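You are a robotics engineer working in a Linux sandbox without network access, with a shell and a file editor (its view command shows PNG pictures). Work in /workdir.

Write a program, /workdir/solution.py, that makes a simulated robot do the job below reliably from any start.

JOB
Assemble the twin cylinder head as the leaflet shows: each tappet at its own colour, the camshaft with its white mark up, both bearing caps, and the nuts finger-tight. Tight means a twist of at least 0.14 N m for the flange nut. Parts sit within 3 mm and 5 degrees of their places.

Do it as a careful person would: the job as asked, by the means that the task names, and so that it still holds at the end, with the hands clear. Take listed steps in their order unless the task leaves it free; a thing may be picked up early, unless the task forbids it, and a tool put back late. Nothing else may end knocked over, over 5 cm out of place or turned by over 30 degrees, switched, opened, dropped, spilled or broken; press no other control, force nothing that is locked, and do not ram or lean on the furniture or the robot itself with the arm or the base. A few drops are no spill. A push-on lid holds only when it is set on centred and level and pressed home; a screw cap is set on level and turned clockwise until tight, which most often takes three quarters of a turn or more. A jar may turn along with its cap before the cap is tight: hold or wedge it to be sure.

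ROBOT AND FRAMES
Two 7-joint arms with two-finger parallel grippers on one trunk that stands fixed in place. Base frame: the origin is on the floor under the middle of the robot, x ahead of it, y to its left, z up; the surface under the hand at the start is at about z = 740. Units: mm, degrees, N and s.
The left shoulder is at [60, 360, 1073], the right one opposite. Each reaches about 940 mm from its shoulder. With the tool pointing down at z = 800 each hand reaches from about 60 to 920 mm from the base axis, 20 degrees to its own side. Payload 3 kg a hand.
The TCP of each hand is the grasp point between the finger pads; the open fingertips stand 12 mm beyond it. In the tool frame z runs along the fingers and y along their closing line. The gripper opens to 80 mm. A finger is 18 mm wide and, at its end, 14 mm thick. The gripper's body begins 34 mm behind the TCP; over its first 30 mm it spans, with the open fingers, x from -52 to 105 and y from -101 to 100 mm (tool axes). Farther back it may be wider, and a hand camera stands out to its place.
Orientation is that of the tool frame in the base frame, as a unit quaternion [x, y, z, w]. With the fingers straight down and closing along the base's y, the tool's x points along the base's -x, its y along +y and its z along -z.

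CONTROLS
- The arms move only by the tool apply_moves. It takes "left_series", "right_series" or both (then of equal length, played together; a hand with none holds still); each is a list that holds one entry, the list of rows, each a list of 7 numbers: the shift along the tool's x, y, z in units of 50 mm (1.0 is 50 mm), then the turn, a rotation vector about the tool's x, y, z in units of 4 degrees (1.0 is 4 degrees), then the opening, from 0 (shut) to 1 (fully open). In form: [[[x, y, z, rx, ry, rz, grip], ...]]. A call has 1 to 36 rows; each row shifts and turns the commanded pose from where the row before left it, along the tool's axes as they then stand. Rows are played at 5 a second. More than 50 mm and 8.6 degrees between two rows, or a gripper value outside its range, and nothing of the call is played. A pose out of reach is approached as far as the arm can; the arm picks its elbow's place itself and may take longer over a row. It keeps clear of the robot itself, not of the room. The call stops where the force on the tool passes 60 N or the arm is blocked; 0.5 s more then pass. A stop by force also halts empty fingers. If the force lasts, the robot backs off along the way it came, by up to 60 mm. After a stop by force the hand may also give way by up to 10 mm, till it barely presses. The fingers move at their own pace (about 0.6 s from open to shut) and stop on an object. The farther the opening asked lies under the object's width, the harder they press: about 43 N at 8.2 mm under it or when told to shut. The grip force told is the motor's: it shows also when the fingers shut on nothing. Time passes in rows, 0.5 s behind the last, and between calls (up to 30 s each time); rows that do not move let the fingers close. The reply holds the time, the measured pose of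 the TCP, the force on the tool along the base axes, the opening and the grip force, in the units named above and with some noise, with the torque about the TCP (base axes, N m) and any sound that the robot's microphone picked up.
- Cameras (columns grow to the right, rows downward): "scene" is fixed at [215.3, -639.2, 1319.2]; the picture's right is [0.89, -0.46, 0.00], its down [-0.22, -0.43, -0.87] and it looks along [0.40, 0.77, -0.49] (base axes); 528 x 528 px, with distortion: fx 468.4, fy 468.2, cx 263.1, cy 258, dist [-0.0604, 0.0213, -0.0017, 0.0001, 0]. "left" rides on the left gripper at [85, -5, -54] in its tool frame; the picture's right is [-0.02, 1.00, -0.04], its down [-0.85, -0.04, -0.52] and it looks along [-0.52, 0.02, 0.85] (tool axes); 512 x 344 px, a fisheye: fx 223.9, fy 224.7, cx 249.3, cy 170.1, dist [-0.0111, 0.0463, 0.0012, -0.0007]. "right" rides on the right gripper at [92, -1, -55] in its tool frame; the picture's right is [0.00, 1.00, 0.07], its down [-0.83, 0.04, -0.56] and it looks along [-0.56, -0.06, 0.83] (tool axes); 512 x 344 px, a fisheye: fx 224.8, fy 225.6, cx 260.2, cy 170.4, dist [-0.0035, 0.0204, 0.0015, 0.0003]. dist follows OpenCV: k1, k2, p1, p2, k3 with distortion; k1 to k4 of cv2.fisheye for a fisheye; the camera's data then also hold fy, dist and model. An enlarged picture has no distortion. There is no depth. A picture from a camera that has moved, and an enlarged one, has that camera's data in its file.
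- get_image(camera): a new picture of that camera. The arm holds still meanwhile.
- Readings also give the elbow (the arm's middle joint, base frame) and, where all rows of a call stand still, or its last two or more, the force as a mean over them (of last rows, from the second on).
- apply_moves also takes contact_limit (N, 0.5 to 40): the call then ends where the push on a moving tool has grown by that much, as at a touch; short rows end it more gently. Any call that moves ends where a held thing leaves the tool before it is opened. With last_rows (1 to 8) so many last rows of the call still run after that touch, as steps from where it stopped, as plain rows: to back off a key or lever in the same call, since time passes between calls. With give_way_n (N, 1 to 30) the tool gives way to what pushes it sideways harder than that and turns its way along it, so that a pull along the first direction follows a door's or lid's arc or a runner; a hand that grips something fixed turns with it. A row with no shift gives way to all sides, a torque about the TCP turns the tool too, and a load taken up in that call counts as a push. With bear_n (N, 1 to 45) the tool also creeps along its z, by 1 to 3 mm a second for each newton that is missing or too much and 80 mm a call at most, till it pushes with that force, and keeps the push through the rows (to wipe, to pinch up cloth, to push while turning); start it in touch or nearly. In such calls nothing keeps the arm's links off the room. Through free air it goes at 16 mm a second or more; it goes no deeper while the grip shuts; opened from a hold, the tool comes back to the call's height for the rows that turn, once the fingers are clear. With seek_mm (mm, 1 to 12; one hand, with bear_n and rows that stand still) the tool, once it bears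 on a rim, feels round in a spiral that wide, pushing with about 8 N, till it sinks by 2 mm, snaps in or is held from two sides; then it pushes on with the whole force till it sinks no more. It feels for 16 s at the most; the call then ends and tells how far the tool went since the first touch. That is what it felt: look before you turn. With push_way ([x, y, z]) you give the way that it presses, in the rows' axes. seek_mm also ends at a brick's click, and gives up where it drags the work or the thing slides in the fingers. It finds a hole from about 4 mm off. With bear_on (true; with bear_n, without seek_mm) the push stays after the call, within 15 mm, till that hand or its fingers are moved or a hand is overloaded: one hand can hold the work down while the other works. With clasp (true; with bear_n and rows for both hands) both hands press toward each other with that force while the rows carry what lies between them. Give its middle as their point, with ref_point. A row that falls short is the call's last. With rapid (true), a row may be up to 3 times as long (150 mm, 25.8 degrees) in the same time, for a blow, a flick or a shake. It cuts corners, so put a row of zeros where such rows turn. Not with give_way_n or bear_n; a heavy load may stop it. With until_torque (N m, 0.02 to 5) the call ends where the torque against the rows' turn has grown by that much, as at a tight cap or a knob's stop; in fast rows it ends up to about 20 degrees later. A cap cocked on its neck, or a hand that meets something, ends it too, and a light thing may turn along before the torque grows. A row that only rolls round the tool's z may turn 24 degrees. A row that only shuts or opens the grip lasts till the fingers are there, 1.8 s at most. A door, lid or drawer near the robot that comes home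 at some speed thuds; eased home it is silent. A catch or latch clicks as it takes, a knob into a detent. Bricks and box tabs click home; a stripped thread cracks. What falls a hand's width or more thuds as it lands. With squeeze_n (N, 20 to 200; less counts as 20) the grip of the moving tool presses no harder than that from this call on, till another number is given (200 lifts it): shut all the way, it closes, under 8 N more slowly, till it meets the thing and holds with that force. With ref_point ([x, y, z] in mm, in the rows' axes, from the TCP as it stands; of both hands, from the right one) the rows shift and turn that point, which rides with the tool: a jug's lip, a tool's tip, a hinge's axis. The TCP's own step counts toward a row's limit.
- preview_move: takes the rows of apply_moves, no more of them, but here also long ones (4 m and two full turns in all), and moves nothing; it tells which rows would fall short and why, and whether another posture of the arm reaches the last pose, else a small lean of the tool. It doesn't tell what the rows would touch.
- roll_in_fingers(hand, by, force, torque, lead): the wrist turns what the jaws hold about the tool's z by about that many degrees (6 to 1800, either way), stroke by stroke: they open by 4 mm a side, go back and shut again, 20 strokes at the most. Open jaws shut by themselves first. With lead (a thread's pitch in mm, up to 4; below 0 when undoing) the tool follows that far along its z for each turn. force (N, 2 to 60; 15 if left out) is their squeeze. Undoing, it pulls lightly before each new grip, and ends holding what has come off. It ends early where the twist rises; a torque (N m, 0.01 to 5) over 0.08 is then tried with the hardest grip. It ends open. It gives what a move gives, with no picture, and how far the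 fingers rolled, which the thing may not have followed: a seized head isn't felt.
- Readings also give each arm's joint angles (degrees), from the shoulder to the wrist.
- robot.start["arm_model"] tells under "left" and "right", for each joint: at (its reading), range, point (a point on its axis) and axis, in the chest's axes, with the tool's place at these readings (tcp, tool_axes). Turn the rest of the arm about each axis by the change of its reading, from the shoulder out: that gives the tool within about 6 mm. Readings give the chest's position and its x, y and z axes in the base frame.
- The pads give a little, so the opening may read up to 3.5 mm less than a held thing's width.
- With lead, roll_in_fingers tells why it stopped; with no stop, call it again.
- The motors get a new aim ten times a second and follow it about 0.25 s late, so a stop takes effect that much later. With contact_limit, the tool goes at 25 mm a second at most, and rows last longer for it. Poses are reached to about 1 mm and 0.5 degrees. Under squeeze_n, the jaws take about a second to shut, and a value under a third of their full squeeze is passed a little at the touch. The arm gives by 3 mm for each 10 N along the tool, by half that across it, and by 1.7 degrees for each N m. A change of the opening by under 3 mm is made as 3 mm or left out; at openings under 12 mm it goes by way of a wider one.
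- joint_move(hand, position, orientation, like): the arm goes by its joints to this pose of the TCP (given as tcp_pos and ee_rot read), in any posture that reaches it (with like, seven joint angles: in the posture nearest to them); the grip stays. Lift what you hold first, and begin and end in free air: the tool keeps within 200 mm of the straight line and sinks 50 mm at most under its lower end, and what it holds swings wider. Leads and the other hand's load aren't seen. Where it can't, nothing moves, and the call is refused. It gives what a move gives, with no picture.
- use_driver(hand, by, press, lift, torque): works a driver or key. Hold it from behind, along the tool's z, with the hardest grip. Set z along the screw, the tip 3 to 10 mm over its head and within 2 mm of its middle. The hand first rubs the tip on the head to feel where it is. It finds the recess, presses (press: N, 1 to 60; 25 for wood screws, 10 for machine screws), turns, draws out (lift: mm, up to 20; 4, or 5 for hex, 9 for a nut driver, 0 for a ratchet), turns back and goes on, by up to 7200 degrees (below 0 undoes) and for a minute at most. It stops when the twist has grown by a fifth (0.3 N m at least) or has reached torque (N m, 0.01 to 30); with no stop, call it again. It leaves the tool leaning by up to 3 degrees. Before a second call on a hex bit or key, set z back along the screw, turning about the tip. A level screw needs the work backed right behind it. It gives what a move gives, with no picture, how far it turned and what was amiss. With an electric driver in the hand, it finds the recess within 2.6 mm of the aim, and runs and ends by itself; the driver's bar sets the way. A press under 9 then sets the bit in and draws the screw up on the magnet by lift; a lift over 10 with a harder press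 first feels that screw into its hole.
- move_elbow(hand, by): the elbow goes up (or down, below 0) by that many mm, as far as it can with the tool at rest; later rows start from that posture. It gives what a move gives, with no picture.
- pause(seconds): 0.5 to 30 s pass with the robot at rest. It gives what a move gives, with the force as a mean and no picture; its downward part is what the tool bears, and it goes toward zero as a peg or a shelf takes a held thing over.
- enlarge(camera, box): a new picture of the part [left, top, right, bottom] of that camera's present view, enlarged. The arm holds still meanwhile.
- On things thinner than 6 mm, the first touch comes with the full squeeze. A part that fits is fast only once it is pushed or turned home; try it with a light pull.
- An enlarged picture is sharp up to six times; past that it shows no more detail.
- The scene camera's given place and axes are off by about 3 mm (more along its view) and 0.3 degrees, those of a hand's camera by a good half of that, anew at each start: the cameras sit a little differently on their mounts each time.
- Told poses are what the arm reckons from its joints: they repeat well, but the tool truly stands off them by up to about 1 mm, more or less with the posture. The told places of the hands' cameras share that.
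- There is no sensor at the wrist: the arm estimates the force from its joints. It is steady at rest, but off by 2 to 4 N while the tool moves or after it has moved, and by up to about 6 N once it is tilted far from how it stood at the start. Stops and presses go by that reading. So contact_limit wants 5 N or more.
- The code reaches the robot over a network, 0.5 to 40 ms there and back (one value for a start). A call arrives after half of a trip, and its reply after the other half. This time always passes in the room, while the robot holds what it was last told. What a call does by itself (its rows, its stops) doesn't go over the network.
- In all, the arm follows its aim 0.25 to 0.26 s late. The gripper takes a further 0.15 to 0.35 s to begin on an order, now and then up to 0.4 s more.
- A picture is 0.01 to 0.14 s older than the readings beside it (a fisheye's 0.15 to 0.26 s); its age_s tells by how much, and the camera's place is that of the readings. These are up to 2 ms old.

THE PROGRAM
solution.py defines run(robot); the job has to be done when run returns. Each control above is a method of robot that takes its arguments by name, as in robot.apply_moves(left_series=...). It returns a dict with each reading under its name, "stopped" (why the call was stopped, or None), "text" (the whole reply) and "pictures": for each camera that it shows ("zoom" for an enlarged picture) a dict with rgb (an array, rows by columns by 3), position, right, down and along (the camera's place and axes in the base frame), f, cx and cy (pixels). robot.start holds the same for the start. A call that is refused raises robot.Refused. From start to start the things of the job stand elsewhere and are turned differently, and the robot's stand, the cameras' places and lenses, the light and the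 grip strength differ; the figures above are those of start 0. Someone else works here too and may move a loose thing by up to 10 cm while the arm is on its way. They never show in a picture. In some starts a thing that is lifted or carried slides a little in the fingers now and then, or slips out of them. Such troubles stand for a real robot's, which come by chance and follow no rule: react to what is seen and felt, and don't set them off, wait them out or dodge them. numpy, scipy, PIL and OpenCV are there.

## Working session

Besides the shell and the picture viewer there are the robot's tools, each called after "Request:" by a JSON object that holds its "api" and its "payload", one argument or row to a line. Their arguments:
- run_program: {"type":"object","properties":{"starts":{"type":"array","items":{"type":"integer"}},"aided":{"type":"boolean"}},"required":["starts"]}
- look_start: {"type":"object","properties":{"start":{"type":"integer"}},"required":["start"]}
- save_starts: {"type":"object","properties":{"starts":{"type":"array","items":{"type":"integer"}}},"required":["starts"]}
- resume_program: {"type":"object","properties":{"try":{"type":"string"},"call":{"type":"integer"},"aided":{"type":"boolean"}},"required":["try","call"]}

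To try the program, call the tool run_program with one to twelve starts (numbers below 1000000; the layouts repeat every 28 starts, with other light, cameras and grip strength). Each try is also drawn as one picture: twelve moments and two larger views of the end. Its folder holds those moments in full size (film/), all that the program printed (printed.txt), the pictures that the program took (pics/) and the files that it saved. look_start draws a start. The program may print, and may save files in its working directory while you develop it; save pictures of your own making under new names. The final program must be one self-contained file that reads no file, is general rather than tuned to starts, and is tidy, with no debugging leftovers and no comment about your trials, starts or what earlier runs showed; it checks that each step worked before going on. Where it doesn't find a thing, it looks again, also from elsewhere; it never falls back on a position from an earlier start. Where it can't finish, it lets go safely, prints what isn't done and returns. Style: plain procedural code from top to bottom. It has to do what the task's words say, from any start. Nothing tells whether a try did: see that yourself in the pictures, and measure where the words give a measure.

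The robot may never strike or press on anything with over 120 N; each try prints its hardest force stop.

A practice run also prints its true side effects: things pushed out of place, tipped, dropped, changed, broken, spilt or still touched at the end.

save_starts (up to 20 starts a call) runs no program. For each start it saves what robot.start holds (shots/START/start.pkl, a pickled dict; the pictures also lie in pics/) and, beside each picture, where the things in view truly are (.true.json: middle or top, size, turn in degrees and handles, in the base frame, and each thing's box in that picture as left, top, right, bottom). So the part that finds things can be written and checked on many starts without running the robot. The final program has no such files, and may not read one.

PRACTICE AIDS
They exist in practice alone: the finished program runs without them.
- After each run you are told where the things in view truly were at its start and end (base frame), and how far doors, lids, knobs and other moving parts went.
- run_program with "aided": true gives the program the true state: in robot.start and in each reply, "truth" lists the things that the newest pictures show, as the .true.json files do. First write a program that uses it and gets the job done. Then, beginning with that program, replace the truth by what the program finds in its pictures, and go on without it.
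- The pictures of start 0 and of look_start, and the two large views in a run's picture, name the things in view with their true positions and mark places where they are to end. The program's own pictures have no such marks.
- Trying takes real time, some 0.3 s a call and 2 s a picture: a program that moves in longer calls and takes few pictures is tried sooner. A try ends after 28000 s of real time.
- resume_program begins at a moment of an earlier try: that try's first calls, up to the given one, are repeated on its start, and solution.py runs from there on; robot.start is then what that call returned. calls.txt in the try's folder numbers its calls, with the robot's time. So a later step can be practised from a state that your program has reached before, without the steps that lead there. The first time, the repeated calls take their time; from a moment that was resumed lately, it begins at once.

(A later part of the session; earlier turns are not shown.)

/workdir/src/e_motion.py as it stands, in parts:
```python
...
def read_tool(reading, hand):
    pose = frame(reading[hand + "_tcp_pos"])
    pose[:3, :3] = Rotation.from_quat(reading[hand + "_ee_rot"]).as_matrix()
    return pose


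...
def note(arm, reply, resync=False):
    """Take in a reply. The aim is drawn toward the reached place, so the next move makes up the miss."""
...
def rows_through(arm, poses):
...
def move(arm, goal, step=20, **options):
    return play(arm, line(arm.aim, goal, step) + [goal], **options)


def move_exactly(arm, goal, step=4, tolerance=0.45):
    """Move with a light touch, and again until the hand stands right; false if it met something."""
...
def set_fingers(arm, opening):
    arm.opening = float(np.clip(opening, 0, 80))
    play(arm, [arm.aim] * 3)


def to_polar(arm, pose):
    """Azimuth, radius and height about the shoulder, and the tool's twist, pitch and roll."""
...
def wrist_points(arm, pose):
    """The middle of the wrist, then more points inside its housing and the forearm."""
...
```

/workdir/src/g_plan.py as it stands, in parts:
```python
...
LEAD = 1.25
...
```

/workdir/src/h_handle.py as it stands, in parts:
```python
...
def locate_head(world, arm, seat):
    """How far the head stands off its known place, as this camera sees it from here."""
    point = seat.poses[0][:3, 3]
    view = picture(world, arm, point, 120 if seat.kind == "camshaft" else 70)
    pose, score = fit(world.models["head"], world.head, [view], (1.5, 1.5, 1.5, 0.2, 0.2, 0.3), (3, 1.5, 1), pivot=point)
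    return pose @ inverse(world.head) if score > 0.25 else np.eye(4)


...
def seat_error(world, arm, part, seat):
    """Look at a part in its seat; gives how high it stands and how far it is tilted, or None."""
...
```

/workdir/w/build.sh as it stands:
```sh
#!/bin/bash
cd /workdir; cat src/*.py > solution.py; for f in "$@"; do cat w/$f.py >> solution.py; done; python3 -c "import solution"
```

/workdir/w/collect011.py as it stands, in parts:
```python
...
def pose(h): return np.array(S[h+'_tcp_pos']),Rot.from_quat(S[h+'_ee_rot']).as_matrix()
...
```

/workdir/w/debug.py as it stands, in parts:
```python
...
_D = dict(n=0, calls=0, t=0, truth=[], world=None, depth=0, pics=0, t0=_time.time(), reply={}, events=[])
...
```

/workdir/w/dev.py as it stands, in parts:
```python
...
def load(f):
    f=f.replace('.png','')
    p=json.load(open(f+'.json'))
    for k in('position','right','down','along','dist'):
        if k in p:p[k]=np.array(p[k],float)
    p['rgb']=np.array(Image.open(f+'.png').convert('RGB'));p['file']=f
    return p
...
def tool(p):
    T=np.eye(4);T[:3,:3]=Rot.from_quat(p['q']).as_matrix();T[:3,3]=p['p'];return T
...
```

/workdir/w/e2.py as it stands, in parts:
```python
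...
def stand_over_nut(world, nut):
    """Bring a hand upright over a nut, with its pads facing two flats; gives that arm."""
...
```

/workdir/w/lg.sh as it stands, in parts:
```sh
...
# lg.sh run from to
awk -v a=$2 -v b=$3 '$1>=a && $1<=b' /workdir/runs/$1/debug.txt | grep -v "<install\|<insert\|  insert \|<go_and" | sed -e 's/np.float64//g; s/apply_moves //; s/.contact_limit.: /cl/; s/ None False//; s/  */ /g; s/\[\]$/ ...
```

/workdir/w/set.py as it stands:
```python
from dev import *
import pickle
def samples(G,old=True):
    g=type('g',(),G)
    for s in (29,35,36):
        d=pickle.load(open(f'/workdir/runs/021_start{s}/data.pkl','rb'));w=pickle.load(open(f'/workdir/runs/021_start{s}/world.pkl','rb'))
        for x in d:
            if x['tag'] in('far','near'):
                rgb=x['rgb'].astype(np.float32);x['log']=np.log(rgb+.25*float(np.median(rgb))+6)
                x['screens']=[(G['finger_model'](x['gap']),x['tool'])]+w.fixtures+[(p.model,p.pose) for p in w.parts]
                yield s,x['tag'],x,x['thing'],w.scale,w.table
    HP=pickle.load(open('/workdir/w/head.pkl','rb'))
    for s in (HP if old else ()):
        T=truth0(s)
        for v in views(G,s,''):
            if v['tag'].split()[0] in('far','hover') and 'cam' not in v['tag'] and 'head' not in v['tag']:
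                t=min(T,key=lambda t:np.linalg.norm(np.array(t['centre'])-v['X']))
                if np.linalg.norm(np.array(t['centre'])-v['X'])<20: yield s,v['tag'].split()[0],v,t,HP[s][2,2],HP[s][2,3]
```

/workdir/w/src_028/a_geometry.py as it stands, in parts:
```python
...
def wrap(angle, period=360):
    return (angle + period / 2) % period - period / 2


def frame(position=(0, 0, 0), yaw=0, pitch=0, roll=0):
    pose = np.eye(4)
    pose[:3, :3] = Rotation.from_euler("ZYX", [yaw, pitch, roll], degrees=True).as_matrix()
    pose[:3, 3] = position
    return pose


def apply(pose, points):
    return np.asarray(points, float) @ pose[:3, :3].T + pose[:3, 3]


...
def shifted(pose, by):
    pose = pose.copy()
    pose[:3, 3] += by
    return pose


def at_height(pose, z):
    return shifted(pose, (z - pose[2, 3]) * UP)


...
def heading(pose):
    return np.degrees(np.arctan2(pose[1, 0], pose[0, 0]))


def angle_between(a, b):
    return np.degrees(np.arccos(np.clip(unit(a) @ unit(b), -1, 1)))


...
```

Request:
{"api": "run_program", "payload": {
  "starts": [141,143,147,148],
  "aided": true
}}

```text
start 141: the program ran to its end; ended at 1153 s after 341 calls; force stops 0; side effects: none; picture: runs/032_start141/film.png
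truly, at the start (base frame, mm): red tappet middle [436.0, 366.0, 745.0], turned 84.0 degrees; yellow tappet middle [673.0, 397.0, 745.0], turned -89.0 degrees; green tappet middle [400.0, 323.0, 745.0], turned -118.0 degrees; blue tappet middle [545.0, 350.0, 745.0], turned 39.0 degrees; camshaft middle [512.0, 112.0, 765.0], turned -79.0 degrees; bearing cap middle [792.0, -85.0, 741.0], turned 174.0 degrees; bearing cap middle [783.0, -209.0, 741.0], turned 175.0 degrees; flange nut middle [612.0, -113.0, 739.0], turned 25.0 degrees; flange nut middle [640.0, -161.0, 739.0], turned -3.0 degrees; flange nut middle [625.0, -81.0, 739.0], turned 162.0 degrees; flange nut middle [687.0, -242.0, 739.0], turned -168.0 degrees
truly, at the end (base frame, mm): red tappet middle [680.0, 191.0, 823.0], turned 5.0 degrees; yellow tappet middle [688.0, 152.0, 823.0], turned -48.0 degrees; green tappet middle [695.0, 113.0, 823.0], turned -148.0 degrees; blue tappet middle [703.0, 74.0, 823.0], turned 19.0 degrees; camshaft middle [689.0, 147.0, 850.0], turned -79.0 degrees; bearing cap middle [710.0, 40.0, 859.0], turned 101.0 degrees; bearing cap middle [673.0, 226.0, 859.0], turned 101.0 degrees; flange nut middle [646.0, 220.0, 875.0], turned 161.0 degrees; flange nut middle [682.0, 34.0, 875.0], turned 111.0 degrees; flange nut middle [701.0, 231.0, 875.0], turned -71.0 degrees; flange nut middle [737.0, 45.0, 875.0], turned 168.0 degrees
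The cylinder head is assembled.
TRUE tap4 1.0/0 cam1 1.2/0 cap2 1.4/0 nut4 1.2/0
real 1066 cpu 64

start 143: the program ran to its end; ended at 1264 s after 435 calls; force stops 0; side effects: none; picture: runs/032_start143/film.png
truly, at the start (base frame, mm): red tappet middle [534.0, 418.0, 759.0], turned 35.0 degrees; yellow tappet middle [618.0, 474.0, 759.0], turned 137.0 degrees; green tappet middle [634.0, 417.0, 759.0], turned 78.0 degrees; blue tappet middle [593.0, 548.0, 759.0], turned 109.0 degrees; camshaft middle [550.0, 166.0, 777.0], turned -90.0 degrees; bearing cap middle [697.0, -41.0, 755.0], turned -74.0 degrees; bearing cap middle [571.0, -40.0, 755.0], turned -158.0 degrees; flange nut middle [705.0, -123.0, 753.0], turned -14.0 degrees; flange nut middle [621.0, -178.0, 753.0], turned 26.0 degrees; flange nut middle [619.0, -48.0, 753.0], turned 49.0 degrees; flange nut middle [745.0, -159.0, 753.0], turned 112.0 degrees; leaflet middle [970.0, -18.0, 870.0], turned -96.0 degrees
truly, at the end (base frame, mm): red tappet middle [729.0, 210.0, 831.0], turned -55.0 degrees; yellow tappet middle [730.0, 174.0, 831.0], turned 137.0 degrees; green tappet middle [730.0, 136.0, 831.0], turned 79.0 degrees; blue tappet middle [731.0, 99.0, 831.0], turned 110.0 degrees; camshaft middle [730.0, 169.0, 856.0], turned -90.0 degrees; bearing cap middle [731.0, 67.0, 865.0], turned -89.0 degrees; bearing cap middle [730.0, 243.0, 865.0], turned -90.0 degrees; flange nut middle [757.0, 67.0, 880.0], turned 59.0 degrees; flange nut middle [703.0, 243.0, 880.0], turned -152.0 degrees; flange nut middle [755.0, 243.0, 880.0], turned -131.0 degrees; flange nut middle [705.0, 67.0, 880.0], turned -62.0 degrees
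The cylinder head is assembled.
TRUE tap4 1.7/0 cam1 2.2/1 cap2 2.3/0 nut4 2.2/0
real 1128 cpu 128 look_again@309 pick@309

start 147: the program ran to its end; ended at 1103 s after 344 calls; force stops 0; side effects: none; picture: runs/032_start147/film.png
truly, at the start (base frame, mm): red tappet middle [747.0, 303.0, 744.0], turned -12.0 degrees; yellow tappet middle [664.0, 363.0, 744.0], turned -150.0 degrees; green tappet middle [587.0, 248.0, 744.0], turned 165.0 degrees; blue tappet middle [520.0, 221.0, 744.0], turned -64.0 degrees; camshaft middle [544.0, 23.0, 766.0], turned -95.0 degrees; bearing cap middle [782.0, -264.0, 740.0], turned 121.0 degrees; bearing cap middle [528.0, -358.0, 740.0], turned 116.0 degrees; flange nut middle [498.0, -235.0, 738.0], turned 77.0 degrees; flange nut middle [609.0, -405.0, 738.0], turned 87.0 degrees; flange nut middle [671.0, -279.0, 738.0], turned 99.0 degrees; flange nut middle [622.0, -340.0, 738.0], turned 107.0 degrees
truly, at the end (base frame, mm): red tappet middle [728.0, 55.0, 829.0], turned -106.0 degrees; yellow tappet middle [724.0, 12.0, 829.0], turned -162.0 degrees; green tappet middle [720.0, -31.0, 829.0], turned 164.0 degrees; blue tappet middle [715.0, -74.0, 829.0], turned 11.0 degrees; camshaft middle [723.0, 6.0, 858.0], turned -95.0 degrees; bearing cap middle [712.0, -112.0, 868.0], turned 84.0 degrees; bearing cap middle [732.0, 93.0, 868.0], turned -96.0 degrees; flange nut middle [701.0, 96.0, 885.0], turned -88.0 degrees; flange nut middle [761.0, 90.0, 885.0], turned -156.0 degrees; flange nut middle [742.0, -114.0, 885.0], turned -50.0 degrees; flange nut middle [682.0, -109.0, 885.0], turned -44.0 degrees
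The cylinder head is assembled.
TRUE tap4 1.9/0 cam1 1.2/0 cap2 1.2/0 nut4 2.0/0
real 988 cpu 73

start 148: the program ran to its end; ended at 1779 s after 419 calls; force stops 0; side effects: none; picture: runs/032_start148/film.png
truly, at the start (base frame, mm): red tappet middle [474.0, 258.0, 754.0], turned 104.0 degrees; yellow tappet middle [588.0, 324.0, 754.0], turned -106.0 degrees; green tappet middle [499.0, 339.0, 754.0], turned 94.0 degrees; blue tappet middle [343.0, 280.0, 754.0], turned 1.0 degrees; camshaft middle [406.0, 125.0, 773.0], turned -87.0 degrees; bearing cap middle [587.0, -67.0, 750.0], turned -21.0 degrees; bearing cap middle [588.0, -208.0, 750.0], turned -109.0 degrees; flange nut middle [364.0, -3.0, 748.0], turned 176.0 degrees; flange nut middle [566.0, -317.0, 748.0], turned 138.0 degrees; flange nut middle [466.0, -26.0, 748.0], turned -102.0 degrees; flange nut middle [420.0, -94.0, 748.0], turned -108.0 degrees; leaflet middle [833.0, 115.0, 874.0], turned -100.0 degrees
truly, at the end (base frame, mm): red tappet middle [584.0, 179.0, 830.0], turned 17.0 degrees; yellow tappet middle [586.0, 140.0, 830.0], turned -103.0 degrees; green tappet middle [588.0, 101.0, 830.0], turned 95.0 degrees; blue tappet middle [590.0, 62.0, 830.0], turned 93.0 degrees; camshaft middle [586.0, 134.0, 857.0], turned -87.0 degrees; bearing cap middle [591.0, 28.0, 866.0], turned -87.0 degrees; bearing cap middle [582.0, 213.0, 866.0], turned 93.0 degrees; flange nut middle [555.0, 211.0, 881.0], turned -106.0 degrees; flange nut middle [619.0, 29.0, 881.0], turned -127.0 degrees; flange nut middle [564.0, 26.0, 881.0], turned -32.0 degrees; flange nut middle [610.0, 214.0, 881.0], turned -23.0 degrees
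The cylinder head is assembled.
TRUE tap4 2.5/0 cam1 3.0/0 cap2 3.1/0 nut4 2.5/0
real 1730 cpu 83
```

```bash
cd /workdir && cat > w/nut.sh <<'EOF'
#!/bin/bash
# nut.sh run : compact story of the tightening
python3 - "$@" <<'PY'
import re,sys
for run in sys.argv[1:]:
    out=run[4:]+':';on=False
    for l in open(f'/workdir/runs/{run}/debug.txt'):
        if re.search(r' tighten [lr]',l): on=True;out+='\n  '
        if '<tighten' in l: on=False
        if not on: continue
        if m:=re.search(r'seat_error (.).*-> \((\S+),',l): out+=' [%s%.1f]'%(m[1],float(m[2]))
        if m:=re.search(r"'torque': (\S+)\} \[\S+ \S+ (\S+)\] F \[(\S+), (\S+), (\S+)\] gap (\S+) .*rolled: (\S+?)\.0.*strokes: (\d+)(.*)",l):
            out+=' %s/%s z%s g%.0f%s%s;'%(m[7],m[8],m[2][1:],float(m[6]),'' if m[1]=='0.2' else ' q'+m[1],' TQ' if 'torque asked' in m[9] else m[9][3:].strip("'] "))
        elif '* apply' in l or '! short' in l: out+=' !'
    print(out)
PY
EOF
chmod +x w/nut.sh; w/nut.sh 032_start141 032_start143 032_start147 032_start148; grep "head off" runs/032_start148/debug.txt | sed 's/  */ /g; s/np.float64//g' | awk 'NR%3==0' | cut -c1-90
```

```text
start141:
start143:
start147:
start148:
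 113 157 head off [1.15 2.13 1.96] [ 0.14 0.1 -0.02] [(0.61)]
 160 226 head off [0.56 1.34 1.64] [-0.03 -0.01 -0.09] [(0.49)]
 225 357 head off [0.31 1.62 1.9 ] [-0.12 0.06 -0. ] [(0.51)]
 243 554 head off [2.21 0.3 0.89] [-0.01 0. 0.01] [(0.58)]
 267 706 head off [2.14 1.48 1.5 ] [ 0.05 -0.08 0. ] [(0.57)]
 286 926 head off [0.21 1.44 1.99] [-0.16 0.21 -0.07] [(0.48)]
 311 1139 head off [0.46 1.81 2.41] [ 0.07 0. -0.04] [(0.45)]
 323 1145 head off [0.74 1.62 2.21] [ 0.16 -0. 0.14] [(0.5)]
 344 1351 head off [0.66 2.32 2.27] [ 0.05 -0.02 0.04] [(0.61)]
 365 1435 head off [1.92 1.37 2.59] [-0.01 -0.03 -0.01] [(0.57)]
 383 1626 head off [1.3 1.09 2.16] [ 0.04 -0.06 0.05] [(0.53)]
 400 1768 head off [-0.38 0.66 1.47] [-0.02 0.07 0.12] [(0.53)]
 408 1770 head off [-0.19 0.48 1.14] [-0.05 0.11 0.12] [(0.54)]
 414 1770 head off [0.08 0.16 1.88] [0.03 0.01 0.11] [(0.52)]
```

```bash
cd /workdir && sed -i "s/r' tighten \[lr\]'/r' tighten +[lr]'/; s/seat_error (.)/seat_error +(.)/" w/nut.sh; w/nut.sh 032_start141 032_start143 032_start147 032_start148
```

```text
start141:
   [l6.2] 900/6 z89.0 g22; 900/6 z85.8 g22; 248/6 z85.2 g22 TQ; [l-0.0]
   [l6.8] 900/6 z87.9 g22; 900/6 z84.6 g22; 193/4 z83.9 g22 TQ; [l-0.1]
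   [r6.4] 900/6 z88.2 g22; 900/6 z85.1 g22; 213/5 z84.6 g21 TQ; [r-0.7]
   [r6.6] 900/7 z88.1 g22; 900/7 z85.5 g22; 290/8 z84.4 g21 TQ; [r-0.9]
start143:
   [l6.0] 900/7 z92.2 g20; 900/7 z89.3 g20; 164/4 z88.8 g20 TQ; [l-0.2]
   [l5.7] 900/7 z91.6 g20; 900/7 z88.7 g20; 164/4 z88.3 g20 TQ; [l-0.7]
   [r5.8] 900/6 z91.5 g20; 900/6 z89.1 g20; 156/3 z88.8 g20 TQ; [l-0.3]
   [r6.3] 900/6 z91.8 g20; 900/6 z88.5 g20; 172/3 z87.7 g20 TQ; [r-0.5]
start147:
   [r6.1] 900/6 z98.3 g23; 900/6 z95.1 g23; 142/3 z94.2 g23 TQ; [l-0.6]
   [l6.8] 900/7 z98.2 g23; 900/7 z95.2 g23; 145/4 z95.1 g23 TQ; [l-0.6]
   [r6.5] 900/6 z99.0 g23; 900/7 z95.5 g23; 129/4 z94.9 g23 TQ; [r-1.5]
   [r6.3] 900/6 z99.2 g23; 900/6 z96.3 g23; 141/3 z95.5 g23 TQ; [r-0.8]
start148:
   [l5.9] 900/6 z95.2 g22; 900/6 z93.0 g22; 900/7 z93.3 g21; [l0.2] 900/6 z90.9 g22; 410/7 z93.4 g21 TQ; [l-0.3]
   [l6.6] 900/7 z93.6 g22; 900/7 z90.6 g22; 771/10 z90.8 g21; [l-0.6] 817/8 z90.9 g22; 540/7 z93.7 g22; 451/7 z95.5 g21 TQ; [l-0.3]
   [r6.8] 900/7 z94.6 g22; 900/7 z91.5 g22; 811/8 z90.3 g21; [r-0.5] 355/7 z90.0 g21 TQ; [r-0.2]
   [r6.6] 900/6 z95.3 g21; 900/6 z92.0 g22; 584/7 z91.4 g21; [r-0.6] 590/8 z90.7 g23; 544/6 z90.3 g21 TQ; [r0.9]
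```

```bash
cd /workdir && cat > w/t35.py <<'EOF'
from t27 import *
S=pickle.load(open('shots/0/start.pkl','rb'))
def fk(h,q):
    m=S['arm_model'][h];T=np.eye(4);out=[]
    for p,a,q0,q1 in zip(m['point'],m['axis'],m['at'],q):
        out.append((apply(T,p)+(0,0,1073),T[:3,:3]@a));R=np.eye(4);R[:3,:3]=Rotation.from_rotvec(np.array(a)*(q1-q0),degrees=True).as_matrix();T=T@frame(p)@R@frame(-np.array(p))
    return out
for run in sys.argv[1:]:
    w=pickle.load(open(f'runs/{run}/world.pkl','rb'));E={'left':[],'right':[]}
    for l in open(f'runs/{run}/joints.txt'):
        n,c,h,q,el,p,r=eval(l);P=frame(p);P[:3,:3]=Rotation.from_quat(r).as_matrix();a=w.arms[h=='right'];F=fk(h,q);W=wrist_points(a,P)
        E[h].append((np.linalg.norm(F[5][0]-W[0]),min(angle_between(F[5][1],W[3]-W[0]),angle_between(-F[5][1],W[3]-W[0])),el[2],abs(wrap(to_polar(a,P)[3]-a.sense*q[6]))))
    for h,e in E.items(): print(run,h,'wrist err, axis err, elbow z, twist off',np.percentile(e,[0,50,95,100],axis=0).T.round().tolist())
EOF
python3 w/t35.py 032_start141 032_start143 032_start147 032_start148
cat > w/x6.py <<'EOF'


_inspect = inspect
def inspect(world):
    _inspect(world); out = []
    for seat in world.seats[-4:]:
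        nut = seat.part; arm = stand_over_nut(world, nut)
        seat.offset = locate_head(world, arm, seat); seat_error(world, arm, nut, seat); arm = stand_over_nut(world, nut)
        stud = at_height(locate_head(world, arm, seat) @ seat.poses[0], nut.pose[2, 3] + 12 - 3 * world.scale); hover = arm.aim
        move_exactly(arm, shifted(hover, (stud - hover)[:3, 3]))
        r = arm.robot.roll_in_fingers(hand=arm.hand, by=120, lead=LEAD, torque=0.15); note(arm, r, True)
        out.append('%d%s' % (r['fingers rolled'], 'TQ' * ('torque asked' in (r['stopped'] or ''))))
        move(arm, at_height(arm.aim, hover[2, 3]), 8)
    print('RECHECK', *out)
EOF
w/build.sh debug x6
```

```text
032_start141 left wrist err, axis err, elbow z, twist off [[1.0, 14.0, 25.0, 38.0], [1.0, 9.0, 16.0, 25.0], [1175.0, 1296.0, 1378.0, 1399.0], [1.0, 12.0, 25.0, 29.0]]
032_start141 right wrist err, axis err, elbow z, twist off [[1.0, 7.0, 49.0, 50.0], [0.0, 4.0, 32.0, 33.0], [1090.0, 1207.0, 1348.0, 1365.0], [1.0, 5.0, 28.0, 31.0]]
032_start143 left wrist err, axis err, elbow z, twist off [[0.0, 6.0, 19.0, 26.0], [0.0, 4.0, 13.0, 17.0], [1110.0, 1289.0, 1344.0, 1399.0], [0.0, 4.0, 40.0, 48.0]]
032_start143 right wrist err, axis err, elbow z, twist off [[1.0, 16.0, 22.0, 32.0], [0.0, 10.0, 15.0, 21.0], [1165.0, 1195.0, 1352.0, 1365.0], [1.0, 11.0, 14.0, 17.0]]
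032_start147 left wrist err, axis err, elbow z, twist off [[0.0, 9.0, 19.0, 23.0], [0.0, 6.0, 12.0, 15.0], [1148.0, 1246.0, 1352.0, 1384.0], [0.0, 6.0, 13.0, 15.0]]
032_start147 right wrist err, axis err, elbow z, twist off [[1.0, 31.0, 55.0, 65.0], [1.0, 21.0, 37.0, 43.0], [1121.0, 1223.0, 1338.0, 1399.0], [0.0, 21.0, 37.0, 43.0]]
032_start148 left wrist err, axis err, elbow z, twist off [[0.0, 17.0, 39.0, 51.0], [0.0, 11.0, 25.0, 34.0], [1260.0, 1341.0, 1375.0, 1400.0], [1.0, 11.0, 25.0, 34.0]]
032_start148 right wrist err, axis err, elbow z, twist off [[1.0, 21.0, 40.0, 50.0], [0.0, 14.0, 26.0, 33.0], [1176.0, 1283.0, 1344.0, 1382.0], [0.0, 14.0, 29.0, 47.0]]
```

Request:
{"api": "run_program", "payload": {
  "starts": [140,142,145,148,150,151,152,153],
  "aided": true
}}

```text
start 140: the program ran to its end; ended at 1419 s after 479 calls; force stops 0; side effects: none; picture: runs/033_start140/film.png
truly, at the start (base frame, mm): red tappet middle [542.0, 429.0, 754.0], turned 46.0 degrees; yellow tappet middle [489.0, 508.0, 754.0], turned -53.0 degrees; green tappet middle [624.0, 403.0, 754.0], turned 122.0 degrees; blue tappet middle [566.0, 330.0, 754.0], turned -146.0 degrees; camshaft middle [493.0, 134.0, 775.0], turned -95.0 degrees; bearing cap middle [655.0, -123.0, 750.0], turned -148.0 degrees; bearing cap middle [662.0, -261.0, 750.0], turned 98.0 degrees; flange nut middle [445.0, -126.0, 748.0], turned -157.0 degrees; flange nut middle [449.0, -187.0, 748.0], turned 12.0 degrees; flange nut middle [512.0, -41.0, 748.0], turned 15.0 degrees; flange nut middle [547.0, -198.0, 748.0], turned 101.0 degrees; leaflet middle [1004.0, -32.0, 869.0], turned -101.0 degrees
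truly, at the end (base frame, mm): red tappet middle [676.0, 166.0, 835.0], turned -8.0 degrees; yellow tappet middle [673.0, 125.0, 835.0], turned -14.0 degrees; green tappet middle [669.0, 83.0, 835.0], turned 118.0 degrees; blue tappet middle [665.0, 41.0, 835.0], turned -168.0 degrees; camshaft middle [672.0, 119.0, 864.0], turned -95.0 degrees; bearing cap middle [679.0, 203.0, 874.0], turned -94.0 degrees; bearing cap middle [662.0, 5.0, 874.0], turned 84.0 degrees; flange nut middle [709.0, 200.0, 890.0], turned 128.0 degrees; flange nut middle [691.0, 2.0, 890.0], turned -67.0 degrees; flange nut middle [650.0, 205.0, 890.0], turned -76.0 degrees; flange nut middle [633.0, 8.0, 890.0], turned 2.0 degrees
RECHECK 2TQ 120 120 71TQ
The cylinder head is assembled.
TRUE tap4 1.3/0 cam1 1.4/1 cap2 1.3/0 nut4 1.2/0
real 1347 cpu 110 travel@69 line_up@69 travel@133 line_up@133 look_again@353 pick@353 travel@367 line_up@367

start 142: the program ran to its end; ended at 1314 s after 451 calls; force stops 0; side effects: none; picture: runs/033_start142/film.png
truly, at the start (base frame, mm): red tappet middle [608.0, 292.0, 751.0], turned 65.0 degrees; yellow tappet middle [556.0, 342.0, 751.0], turned -142.0 degrees; green tappet middle [447.0, 369.0, 751.0], turned -105.0 degrees; blue tappet middle [532.0, 195.0, 751.0], turned 31.0 degrees; camshaft middle [406.0, 32.0, 758.0], turned 92.0 degrees; bearing cap middle [625.0, -283.0, 747.0], turned -50.0 degrees; bearing cap middle [559.0, -389.0, 747.0], turned -94.0 degrees; flange nut middle [378.0, -185.0, 746.0], turned 95.0 degrees; flange nut middle [392.0, -376.0, 746.0], turned -54.0 degrees; flange nut middle [601.0, -225.0, 746.0], turned -11.0 degrees; flange nut middle [369.0, -248.0, 746.0], turned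 164.0 degrees
truly, at the end (base frame, mm): red tappet middle [618.0, 19.0, 825.0], turned -32.0 degrees; yellow tappet middle [614.0, -19.0, 825.0], turned -148.0 degrees; green tappet middle [610.0, -57.0, 825.0], turned -111.0 degrees; blue tappet middle [606.0, -94.0, 825.0], turned 25.0 degrees; camshaft middle [613.0, -25.0, 851.0], turned -96.0 degrees; bearing cap middle [602.0, -127.0, 860.0], turned -97.0 degrees; bearing cap middle [622.0, 52.0, 860.0], turned -96.0 degrees; flange nut middle [648.0, 49.0, 875.0], turned -120.0 degrees; flange nut middle [576.0, -124.0, 875.0], turned 90.0 degrees; flange nut middle [628.0, -130.0, 875.0], turned 139.0 degrees; flange nut middle [595.0, 55.0, 875.0], turned -60.0 degrees
RECHECK 120 2TQ 2TQ 61TQ
The cylinder head is assembled.
TRUE tap4 1.2/0 cam1 0.4/0 cap2 1.0/0 nut4 1.0/0
real 1198 cpu 104 measure_held@156 pick@158 look_again@162 pick@162 line_up@177

start 145: the program ran to its end; ended at 1598 s after 554 calls; force stops 0; side effects: none; picture: runs/033_start145/film.png
truly, at the start (base frame, mm): red tappet middle [500.0, 197.0, 745.0], turned -166.0 degrees; yellow tappet middle [624.0, 120.0, 745.0], turned -79.0 degrees; green tappet middle [571.0, 198.0, 745.0], turned 159.0 degrees; blue tappet middle [380.0, 214.0, 745.0], turned 101.0 degrees; camshaft middle [399.0, -58.0, 767.0], turned -97.0 degrees; bearing cap middle [574.0, -330.0, 741.0], turned 150.0 degrees; bearing cap middle [495.0, -452.0, 741.0], turned -35.0 degrees; flange nut middle [433.0, -194.0, 739.0], turned 155.0 degrees; flange nut middle [308.0, -325.0, 739.0], turned 114.0 degrees; flange nut middle [330.0, -246.0, 739.0], turned -23.0 degrees; flange nut middle [379.0, -264.0, 739.0],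 turned 177.0 degrees
truly, at the end (base frame, mm): red tappet middle [584.0, -32.0, 828.0], turned 52.0 degrees; yellow tappet middle [579.0, -74.0, 828.0], turned -178.0 degrees; green tappet middle [573.0, -116.0, 828.0], turned 102.0 degrees; blue tappet middle [568.0, -158.0, 828.0], turned -176.0 degrees; camshaft middle [578.0, -79.0, 857.0], turned -97.0 degrees; bearing cap middle [563.0, -195.0, 867.0], turned 83.0 degrees; bearing cap middle [588.0, 6.0, 867.0], turned -98.0 degrees; flange nut middle [618.0, 2.0, 884.0], turned -8.0 degrees; flange nut middle [593.0, -198.0, 884.0], turned -55.0 degrees; flange nut middle [534.0, -191.0, 884.0], turned 107.0 degrees; flange nut middle [559.0, 9.0, 884.0], turned 1.0 degrees
RECHECK 2TQ 2TQ 2TQ 0TQ
The cylinder head is assembled.
TRUE tap4 0.9/0 cam1 2.0/0 cap2 1.8/0 nut4 1.8/0
real 1456 cpu 160 travel@67 line_up@67 line_up@105 line_up@124 travel@160 line_up@160 travel@198 line_up@198 look_again@225 pick@225 travel@279 line_up@279 travel@395 line_up@395 line_up@441

start 148: the program ran to its end; ended at 1515 s after 428 calls; force stops 0; side effects: none; picture: runs/033_start148/film.png
truly, at the start (base frame, mm): red tappet middle [474.0, 258.0, 754.0], turned 104.0 degrees; yellow tappet middle [588.0, 324.0, 754.0], turned -106.0 degrees; green tappet middle [499.0, 339.0, 754.0], turned 94.0 degrees; blue tappet middle [343.0, 280.0, 754.0], turned 1.0 degrees; camshaft middle [406.0, 125.0, 773.0], turned -87.0 degrees; bearing cap middle [587.0, -67.0, 750.0], turned -21.0 degrees; bearing cap middle [588.0, -208.0, 750.0], turned -109.0 degrees; flange nut middle [364.0, -3.0, 748.0], turned 176.0 degrees; flange nut middle [566.0, -317.0, 748.0], turned 138.0 degrees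; flange nut middle [466.0, -26.0, 748.0], turned -102.0 degrees; flange nut middle [420.0, -94.0, 748.0], turned -108.0 degrees; leaflet middle [833.0, 115.0, 874.0], turned -100.0 degrees
truly, at the end (base frame, mm): red tappet middle [584.0, 178.0, 830.0], turned 17.0 degrees; yellow tappet middle [586.0, 140.0, 830.0], turned -98.0 degrees; green tappet middle [588.0, 101.0, 830.0], turned 96.0 degrees; blue tappet middle [590.0, 62.0, 830.0], turned 93.0 degrees; camshaft middle [586.0, 134.0, 857.0], turned -87.0 degrees; bearing cap middle [591.0, 28.0, 866.0], turned -87.0 degrees; bearing cap middle [582.0, 213.0, 866.0], turned 92.0 degrees; flange nut middle [555.0, 211.0, 881.0], turned -110.0 degrees; flange nut middle [619.0, 29.0, 881.0], turned -146.0 degrees; flange nut middle [564.0, 26.0, 881.0], turned -33.0 degrees; flange nut middle [610.0, 214.0, 881.0], turned -31.0 degrees
RECHECK 63TQ 120 11TQ 120
The cylinder head is assembled.
TRUE tap4 2.3/0 cam1 3.0/1 cap2 3.3/0 nut4 2.3/0
real 1432 cpu 94

start 150: the program ran to its end; ended at 1341 s after 451 calls; force stops 0; side effects: none; picture: runs/033_start150/film.png
truly, at the start (base frame, mm): red tappet middle [554.0, 349.0, 744.0], turned 35.0 degrees; yellow tappet middle [449.0, 336.0, 744.0], turned 22.0 degrees; green tappet middle [649.0, 387.0, 744.0], turned -120.0 degrees; blue tappet middle [485.0, 431.0, 744.0], turned -36.0 degrees; camshaft middle [550.0, 158.0, 764.0], turned -76.0 degrees; bearing cap middle [668.0, -9.0, 741.0], turned -172.0 degrees; bearing cap middle [815.0, -201.0, 741.0], turned 5.0 degrees; flange nut middle [721.0, -155.0, 739.0], turned -148.0 degrees; flange nut middle [547.0, -78.0, 739.0], turned 61.0 degrees; flange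 nut middle [522.0, 13.0, 739.0], turned -77.0 degrees; flange nut middle [677.0, -116.0, 739.0], turned -107.0 degrees
truly, at the end (base frame, mm): red tappet middle [714.0, 245.0, 820.0], turned 107.0 degrees; yellow tappet middle [723.0, 207.0, 820.0], turned 22.0 degrees; green tappet middle [733.0, 169.0, 820.0], turned -121.0 degrees; blue tappet middle [741.0, 132.0, 820.0], turned -34.0 degrees; camshaft middle [725.0, 201.0, 846.0], turned -76.0 degrees; bearing cap middle [706.0, 278.0, 855.0], turned -76.0 degrees; bearing cap middle [750.0, 99.0, 855.0], turned 104.0 degrees; flange nut middle [723.0, 92.0, 871.0], turned -23.0 degrees; flange nut middle [679.0, 271.0, 871.0], turned 173.0 degrees; flange nut middle [732.0, 284.0, 871.0], turned 40.0 degrees; flange nut middle [776.0, 105.0, 871.0], turned 39.0 degrees
RECHECK 2TQ 2TQ 61TQ 2TQ
The cylinder head is assembled.
TRUE tap4 2.1/0 cam1 1.2/0 cap2 1.2/0 nut4 1.5/0
real 1230 cpu 100 line_up@190 travel@330 line_up@330 look_again@338 pick@338

start 151: the program ran to its end; ended at 1247 s after 415 calls; force stops 0; side effects: none; picture: runs/033_start151/film.png
truly, at the start (base frame, mm): red tappet middle [524.0, 570.0, 747.0], turned -78.0 degrees; yellow tappet middle [467.0, 392.0, 747.0], turned 48.0 degrees; green tappet middle [391.0, 526.0, 747.0], turned -149.0 degrees; blue tappet middle [299.0, 614.0, 747.0], turned 173.0 degrees; camshaft middle [424.0, 245.0, 766.0], turned -77.0 degrees; bearing cap middle [684.0, 93.0, 743.0], turned 41.0 degrees; bearing cap middle [747.0, 3.0, 743.0], turned -27.0 degrees; flange nut middle [491.0, 31.0, 742.0], turned -33.0 degrees; flange nut middle [442.0, -23.0, 742.0], turned 64.0 degrees; flange nut middle [494.0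, 162.0, 742.0], turned -95.0 degrees; flange nut middle [613.0, -13.0, 742.0], turned 63.0 degrees
truly, at the end (base frame, mm): red tappet middle [590.0, 326.0, 819.0], turned 163.0 degrees; yellow tappet middle [598.0, 289.0, 819.0], turned 37.0 degrees; green tappet middle [606.0, 253.0, 819.0], turned -151.0 degrees; blue tappet middle [614.0, 217.0, 819.0], turned 155.0 degrees; camshaft middle [599.0, 284.0, 845.0], turned -77.0 degrees; bearing cap middle [621.0, 186.0, 853.0], turned 103.0 degrees; bearing cap middle [583.0, 357.0, 853.0], turned -78.0 degrees; flange nut middle [596.0, 180.0, 868.0], turned -82.0 degrees; flange nut middle [608.0, 363.0, 868.0], turned 13.0 degrees; flange nut middle [647.0, 191.0, 868.0], turned -139.0 degrees; flange nut middle [557.0, 352.0, 868.0], turned 8.0 degrees
RECHECK 2TQ 1TQ 2TQ 2TQ
The cylinder head is assembled.
TRUE tap4 1.4/0 cam1 1.6/1 cap2 1.4/0 nut4 1.9/0
real 1158 cpu 104 pick@166 travel@204 line_up@204 travel@220 line_up@220

start 152: the program ran to its end; ended at 1460 s after 402 calls; force stops 0; side effects: none; picture: runs/033_start152/film.png
truly, at the start (base frame, mm): red tappet middle [474.0, 358.0, 759.0], turned 154.0 degrees; yellow tappet middle [400.0, 287.0, 759.0], turned 122.0 degrees; green tappet middle [443.0, 271.0, 759.0], turned -99.0 degrees; blue tappet middle [614.0, 357.0, 759.0], turned 177.0 degrees; camshaft middle [440.0, 58.0, 779.0], turned -90.0 degrees; bearing cap middle [693.0, -176.0, 755.0], turned -121.0 degrees; bearing cap middle [696.0, -244.0, 755.0], turned 70.0 degrees; flange nut middle [422.0, -154.0, 753.0], turned -61.0 degrees; flange nut middle [499.0, -136.0, 753.0], turned 98.0 degrees; flange nut middle [588.0, -245.0,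 753.0], turned -53.0 degrees; flange nut middle [460.0, -213.0, 753.0], turned -67.0 degrees
truly, at the end (base frame, mm): red tappet middle [620.0, 102.0, 836.0], turned 64.0 degrees; yellow tappet middle [620.0, 63.0, 836.0], turned 121.0 degrees; green tappet middle [620.0, 23.0, 836.0], turned -100.0 degrees; blue tappet middle [619.0, -15.0, 836.0], turned 144.0 degrees; camshaft middle [620.0, 57.0, 862.0], turned -90.0 degrees; bearing cap middle [619.0, -49.0, 871.0], turned -91.0 degrees; bearing cap middle [620.0, 136.0, 871.0], turned 90.0 degrees; flange nut middle [593.0, 136.0, 887.0], turned 128.0 degrees; flange nut middle [648.0, 136.0, 887.0], turned -63.0 degrees; flange nut middle [592.0, -49.0, 887.0], turned 142.0 degrees; flange nut middle [647.0, -50.0, 887.0], turned 74.0 degrees
RECHECK 2TQ 2TQ 2TQ 120
The cylinder head is assembled.
TRUE tap4 2.0/0 cam1 1.7/0 cap2 1.8/0 nut4 2.0/0
real 1330 cpu 83

start 153: the program ran to its end; ended at 1333 s after 394 calls; force stops 0; side effects: none; picture: runs/033_start153/film.png
truly, at the start (base frame, mm): red tappet middle [667.0, 328.0, 759.0], turned -40.0 degrees; yellow tappet middle [573.0, 332.0, 759.0], turned -65.0 degrees; green tappet middle [539.0, 519.0, 759.0], turned -96.0 degrees; blue tappet middle [484.0, 288.0, 759.0], turned 35.0 degrees; camshaft middle [513.0, 92.0, 778.0], turned -89.0 degrees; bearing cap middle [877.0, -140.0, 755.0], turned 91.0 degrees; bearing cap middle [767.0, -288.0, 755.0], turned 178.0 degrees; flange nut middle [473.0, -80.0, 754.0], turned 179.0 degrees; flange nut middle [461.0, -117.0, 754.0], turned -114.0 degrees; flange nut middle [593.0, -115.0, 754.0], turned 10.0 degrees; flange nut middle [634.0, -363.0, 754.0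], turned -118.0 degrees
truly, at the end (base frame, mm): red tappet middle [693.0, 137.0, 832.0], turned -130.0 degrees; yellow tappet middle [694.0, 100.0, 832.0], turned -65.0 degrees; green tappet middle [694.0, 63.0, 832.0], turned -96.0 degrees; blue tappet middle [694.0, 26.0, 832.0], turned 36.0 degrees; camshaft middle [693.0, 94.0, 857.0], turned -89.0 degrees; bearing cap middle [695.0, -7.0, 865.0], turned 91.0 degrees; bearing cap middle [693.0, 170.0, 865.0], turned -89.0 degrees; flange nut middle [667.0, 169.0, 880.0], turned 31.0 degrees; flange nut middle [719.0, 170.0, 880.0], turned 94.0 degrees; flange nut middle [721.0, -7.0, 880.0], turned -135.0 degrees; flange nut middle [669.0, -7.0, 880.0], turned 91.0 degrees
RECHECK 2TQ 1TQ 2TQ 53TQ
The cylinder head is assembled.
TRUE tap4 2.7/0 cam1 3.0/1 cap2 2.5/0 nut4 2.5/0
real 1209 cpu 84 look_again@159 pick@159
```

```bash
cd /workdir && w/nut.sh 033_start140 033_start142 033_start152; grep -n "<inspect\|inspect\|'by': 120" runs/033_start140/debug.txt | sed 's/  */ /g' | cut -c1-210; grep -B12 -m1 "'by': 120" runs/033_start140/debug.txt | sed 's/  */ /g' | cut -c1-60
cat > w/x7.py <<'EOF'


def _attach(robot, run):
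    world = _pickle.load(open(f'/workdir/runs/{run}/world.pkl', 'rb')); _D['world'] = world
    r = robot.pause(seconds=0.5)
    for a in world.arms: a.robot = robot; note(a, r, True); a.opening = a.gap
    return world
def _yaw(arm, p):
    T = [t for c in ('scene', arm.hand) for t in arm.robot.get_image(camera=c).get('truth', []) if 'nut' in t['name'] and np.linalg.norm(np.array(t['centre']) - p) < 15]
    return T[0] if T else {}
def _run(robot):
    world = _attach(robot, '033_start140')
    for seat in world.seats[-4:]:
        nut = seat.part; arm = stand_over_nut(world, nut)
        seat.offset = locate_head(world, arm, seat); seat_error(world, arm, nut, seat); arm = stand_over_nut(world, nut)
        stud = at_height(locate_head(world, arm, seat) @ seat.poses[0], nut.pose[2, 3] + 12 - 3 * world.scale); hover = arm.aim
        print(arm.hand, _yaw(arm, nut.pose[:3, 3]), round(heading(nut.pose)))
        move_exactly(arm, shifted(hover, (stud - hover)[:3, 3])); print(arm.tool[:3, 3])
        set_fingers(arm, 0); out = []
        for k in range(16):
            goal = arm.aim @ frame(yaw=(0 if k == 0 else 2 if k < 8 else 4))
            r = robot.apply_moves(**rows_through(arm, [goal] * 3)); arm.aim = goal
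            t = _yaw(arm, nut.pose[:3, 3])
            out.append('%.0f:%.2f/%s/g%.1f' % (wrap(heading(read_tool(r, arm.hand)) - heading(hover)), r[arm.hand + '_wrist_torque'][2], t.get('turn', t.get('yaw')), r[arm.hand + '_finger_gap']))
        print(*out); note(arm, r, True); set_fingers(arm, 24)
        move(arm, at_height(arm.aim, hover[2, 3]), 8)
EOF
w/build.sh debug x7
```

```text
start140:
   [l5.8] 900/6 z02.4 g22; 900/6 z98.8 g22; 128/7 z98.7 g22 TQ; [l-0.8]
   [l6.5] 900/6 z04.0 g22; 900/6 z00.5 g22; 69/5 z99.8 g23 TQ; [l0.0]
   [l6.7] 900/6 z03.7 g22; 900/6 z01.8 g22; 69/4 z02.3 g23 TQ; [l-0.7]
   [r6.4] 900/7 z02.0 g22; 900/6 z99.8 g22; 124/6 z99.0 g22 TQ; [r-0.7]
start142:
   [l6.3] 900/6 z87.1 g20; 900/6 z84.2 g20; 205/3 z83.3 g20 TQ; [l-0.9]
   [l5.9] 900/6 z86.9 g21; 900/6 z83.6 g20; 213/3 z83.2 g20 TQ; [l-0.6]
   [r6.0] 900/6 z89.7 g20; 900/6 z87.6 g20; 194/4 z88.0 g20 TQ; [r-0.4]
   [r6.1] 900/6 z88.4 g20; 900/6 z84.8 g20; 196/4 z84.6 g20 TQ; [r-0.7]
start152:
   [l7.8] 900/6 z99.8 g21; 900/6 z97.1 g21; 510/7 z95.3 g21 TQ; [l-0.8]
   [l7.2] 900/7 z99.9 g21; 900/7 z97.9 g21; 514/7 z95.9 g21 TQ; [l-0.8]
   [l7.3] 900/7 z99.3 g21; 900/7 z97.2 g21; 900/8 z95.6 g21; [l-0.6] 840/6 z96.0 g21; 184/6 z96.7 g21 TQ; [l-0.7]
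   [r7.8] 900/7 z01.2 g21; 900/7 z99.2 g21; 504/8 z97.8 g21 TQ; [r-0.3]
543: 407 1285 inspect 
572: 425 1295 <inspect -> None [3.6s]
579: 436 1320 * roll_in_fingers {'hand': 'left', 'by': 120, 'lead': 1.25, 'torque': 0.15} [708.9, 200.3, 898.8] F [1.7, -0.6, -0.2] gap 22.3 ['fingers rolled: 2.0', 'strokes: 2', 'stopped: the twist at the wris
586: 449 1342 * roll_in_fingers {'hand': 'left', 'by': 120, 'lead': 1.25, 'torque': 0.15} [650.2, 204.9, 898.7] F [0.9, -0.4, -0.2] gap 22.3 ['fingers rolled: 120.0', 'strokes: 2']
593: 462 1372 * roll_in_fingers {'hand': 'left', 'by': 120, 'lead': 1.25, 'torque': 0.15} [691.3, 2.0, 898.1] F [2.0, -1.5, -0.9] gap 23.5 ['fingers rolled: 120.0', 'strokes: 2']
600: 473 1408 * roll_in_fingers {'hand': 'left', 'by': 120, 'lead': 1.25, 'torque': 0.15} [633.0, 7.1, 899.3] F [1.4, -0.4, -0.6] gap 23.2 ['fingers rolled: 71.0', 'strokes: 4', 'stopped: the twist at the wrist
 423 1295 refit nut 0.63 (([-0.01,0.08,-3.]),([-0.12,-0.11,0
 423 1295 seat_error left {nut P([691.5 2.2 889.4] y39.9 t0.
 424 1295 head off [ 0.05 -0.49 -0.25] [-0.03 -0.04 0.02] [n
 425 1295 refit nut 0.61 (([-0.01,0.09,-2.84]),([0.1,-0.33,-
 425 1295 seat_error left {nut P([632.4 6.6 890.1] y-25.4 t0
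 425 1295 <inspect -> None [3.6s]
 427 1301 travel left P([708.1 199.7 924.5] y36.0 t180.0) ->
 428 1301 head off [0.12 0.14 1.07] [-0.05 -0.05 0.01] [np.f
 429 1301 refit nut 0.70 (([-0.16,0.12,-3.14]),([-0.11,0.09,
 429 1301 seat_error left {nut P([708.1 199.7 889.5] y-24.0 
 431 1303 travel left P([708.2 200.2 924.9] y39.7 t180.0) ->
 432 1303 head off [-0.04 0.3 0.76] [-0.03 -0.03 -0.09] [np.
 436 1320 * roll_in_fingers {'hand': 'left', 'by': 120, 'lea
```

Request:
{"api": "resume_program", "payload": {
  "try": "033_start140",
  "call": 425,
  "aided": true
}}

```text
start 140: the program ran to its end; ended at 1424 s after 254 calls; force stops 0; side effects: the hand isn't clear of ch nut3; picture: runs/034_start140/film.png
truly, at the start (base frame, mm): red tappet middle [542.0, 429.0, 754.0], turned 46.0 degrees; yellow tappet middle [489.0, 508.0, 754.0], turned -53.0 degrees; green tappet middle [624.0, 403.0, 754.0], turned 122.0 degrees; blue tappet middle [566.0, 330.0, 754.0], turned -146.0 degrees; camshaft middle [493.0, 134.0, 775.0], turned -95.0 degrees; bearing cap middle [655.0, -123.0, 750.0], turned -148.0 degrees; bearing cap middle [662.0, -261.0, 750.0], turned 98.0 degrees; flange nut middle [445.0, -126.0, 748.0], turned -157.0 degrees; flange nut middle [449.0, -187.0, 748.0], turned 12.0 degrees; flange nut middle [512.0, -41.0, 748.0], turned 15.0 degrees; flange nut middle [547.0, -198.0, 748.0], turned 101.0 degrees; leaflet middle [1004.0, -32.0, 869.0], turned -101.0 degrees
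truly, at the end (base frame, mm): red tappet middle [676.0, 166.0, 835.0], turned -8.0 degrees; yellow tappet middle [673.0, 125.0, 835.0], turned -14.0 degrees; green tappet middle [669.0, 83.0, 835.0], turned 118.0 degrees; blue tappet middle [665.0, 41.0, 835.0], turned -168.0 degrees; camshaft middle [672.0, 119.0, 864.0], turned -95.0 degrees; bearing cap middle [679.0, 203.0, 874.0], turned -95.0 degrees; bearing cap middle [662.0, 5.0, 874.0], turned 84.0 degrees; flange nut middle [691.0, 2.0, 890.0], turned -82.0 degrees; flange nut middle [650.0, 205.0, 890.0], turned -82.0 degrees; flange nut middle [633.0, 8.0, 890.0], turned -8.0 degrees; leaflet middle [1004.0, -32.0, 869.0], turned -101.0 degrees
left {'name': 'flange nut', 'centre': [709.0, 200.0, 890.0], 'size': [18.0, 18.0, 15.0], 'yaw': 130.0, 'tilt': 0, 'foot_top_z': [883.0, 898.0]} -20
[708.6 200.4 898.2]
0:0.17/130.0/g12.9 -2:0.09/128.0/g12.9 -4:0.16/127.0/g12.9 -6:0.05/125.0/g12.9 -7:0.32/124.0/g12.9 -10:0.32/122.0/g12.9 -11:0.13/121.0/g12.9 -13:0.37/119.0/g12.9 -17:0.44/116.0/g13.1 -21:0.26/114.0/g13.1 -25:0.36/114.0/g13.6 -29:0.19/114.0/g13.8 -33:0.16/113.0/g14.3 -38:0.24/113.0/g14.5 -42:0.06/113.0/g14.5 -46:0.17/113.0/g14.5
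left {'name': 'flange nut', 'centre': [650.0, 205.0, 890.0], 'size': [18.0, 18.0, 15.0], 'yaw': -76.0, 'tilt': 0, 'foot_top_z': [883.0, 898.0]} 12
[650.3 205.3 898.4]
0:0.09/-76.0/g12.9 -1:0.36/-77.0/g12.9 -3:0.42/-78.0/g13.1 -5:0.44/-80.0/g13.1 -7:0.39/-81.0/g13.1 -10:0.44/-81.0/g13.1 -12:0.48/-81.0/g13.6 -14:0.42/-82.0/g13.8 -18:0.44/-82.0/g14.0 -21:0.17/-82.0/g14.3 -26:0.17/-82.0/g14.5 -30:0.10/-82.0/g14.5 -34:-0.03/-82.0/g14.5 -38:0.09/-82.0/g14.5 -42:-0.01/-82.0/g14.5 -46:-0.17/-82.0/g14.3
left {'name': 'flange nut', 'centre': [691.0, 2.0, 890.0], 'size': [18.0, 18.0, 15.0], 'yaw': -63.0, 'tilt': 0, 'foot_top_z': [883.0, 898.0]} 26
[691.    1.9 898. ]
1:0.04/-63.0/g12.9 -1:0.05/-65.0/g12.9 -3:0.10/-67.0/g12.9 -5:0.07/-69.0/g12.9 -7:0.16/-71.0/g12.9 -9:0.05/-73.0/g12.9 -11:0.11/-74.0/g12.9 -13:0.27/-76.0/g12.9 -17:0.27/-79.0/g13.1 -21:0.29/-81.0/g13.1 -25:0.31/-81.0/g13.3 -29:0.19/-81.0/g13.8 -33:0.27/-82.0/g14.0 -37:0.20/-82.0/g14.3 -41:0.19/-82.0/g14.5 -45:0.34/-82.0/g14.5
left {'name': 'flange nut', 'centre': [633.0, 8.0, 890.0], 'size': [18.0, 18.0, 15.0], 'yaw': 2.0, 'tilt': 0, 'foot_top_z': [883.0, 898.0]} -20
[632.6   7.3 898.3]
-1:-0.33/3.0/g13.3 -3:-0.26/3.0/g13.1 -5:-0.26/3.0/g12.9 -6:-0.10/3.0/g12.9 -8:0.17/3.0/g12.9 -10:0.17/2.0/g12.9 -12:0.37/0.0/g12.9 -14:0.30/-1.0/g12.9 -18:0.37/-4.0/g13.1 -22:0.42/-7.0/g13.1 -26:0.21/-7.0/g13.6 -30:0.52/-7.0/g13.8 -34:0.15/-7.0/g14.3 -38:0.08/-8.0/g14.5 -42:0.03/-8.0/g14.5 -46:0.14/-8.0/g14.5
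TRUE tap4 1.3/0 cam1 1.4/1 cap2 1.3/0 nut4 1.2/0
real 1160 cpu 4
```

```bash
cd /workdir && python3 - <<'EOF'
s=open('w/x7.py').read()
s=s[:s.index('def _run(')]+'''def _run(robot):
    world = _attach(robot, '033_start140')
    for seat in (world.seats[-4], world.seats[-2]):
        nut = seat.part; arm = stand_over_nut(world, nut)
        seat.offset = locate_head(world, arm, seat); seat_error(world, arm, nut, seat); arm = stand_over_nut(world, nut)
        stud = at_height(locate_head(world, arm, seat) @ seat.poses[0], nut.pose[2, 3] + 12 - 3 * world.scale); hover = arm.aim
        move_exactly(arm, shifted(hover, (stud - hover)[:3, 3]))
        def step(d, n=10):
            goal = arm.aim @ frame(yaw=d)
            r = robot.apply_moves(**rows_through(arm, [goal] * 2)); arm.aim = goal
            q = [robot.pause(seconds=1)[arm.hand + '_wrist_torque'][2] for _ in range(n)]
            T = [t for t in robot.get_image(camera=arm.hand).get('truth', []) if 'nut' in t['name'] and np.linalg.norm(np.array(t['centre']) - nut.pose[:3, 3]) < 15]
            return '%.0f:%.2f(%.2f)/%d/g%.1f' % (wrap(heading(read_tool(r, arm.hand)) - heading(hover)), np.mean(q), np.std(q), T[0]['yaw'] if T else 999, r[arm.hand + '_finger_gap'])
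        print('free', *[step(d) for d in (-3, -3, 3, 3)])
        set_fingers(arm, 0)
        print('cw', *[step(3) for _ in range(10)])
        print('ccw', *[step(-5) for _ in range(16)])
        print('cw', *[step(5) for _ in range(16)])
        set_fingers(arm, 24)
        move(arm, at_height(arm.aim, hover[2, 3]), 8)
'''
open('w/x7.py','w').write(s)
EOF
w/build.sh debug x7
```

```text
(no output)
```

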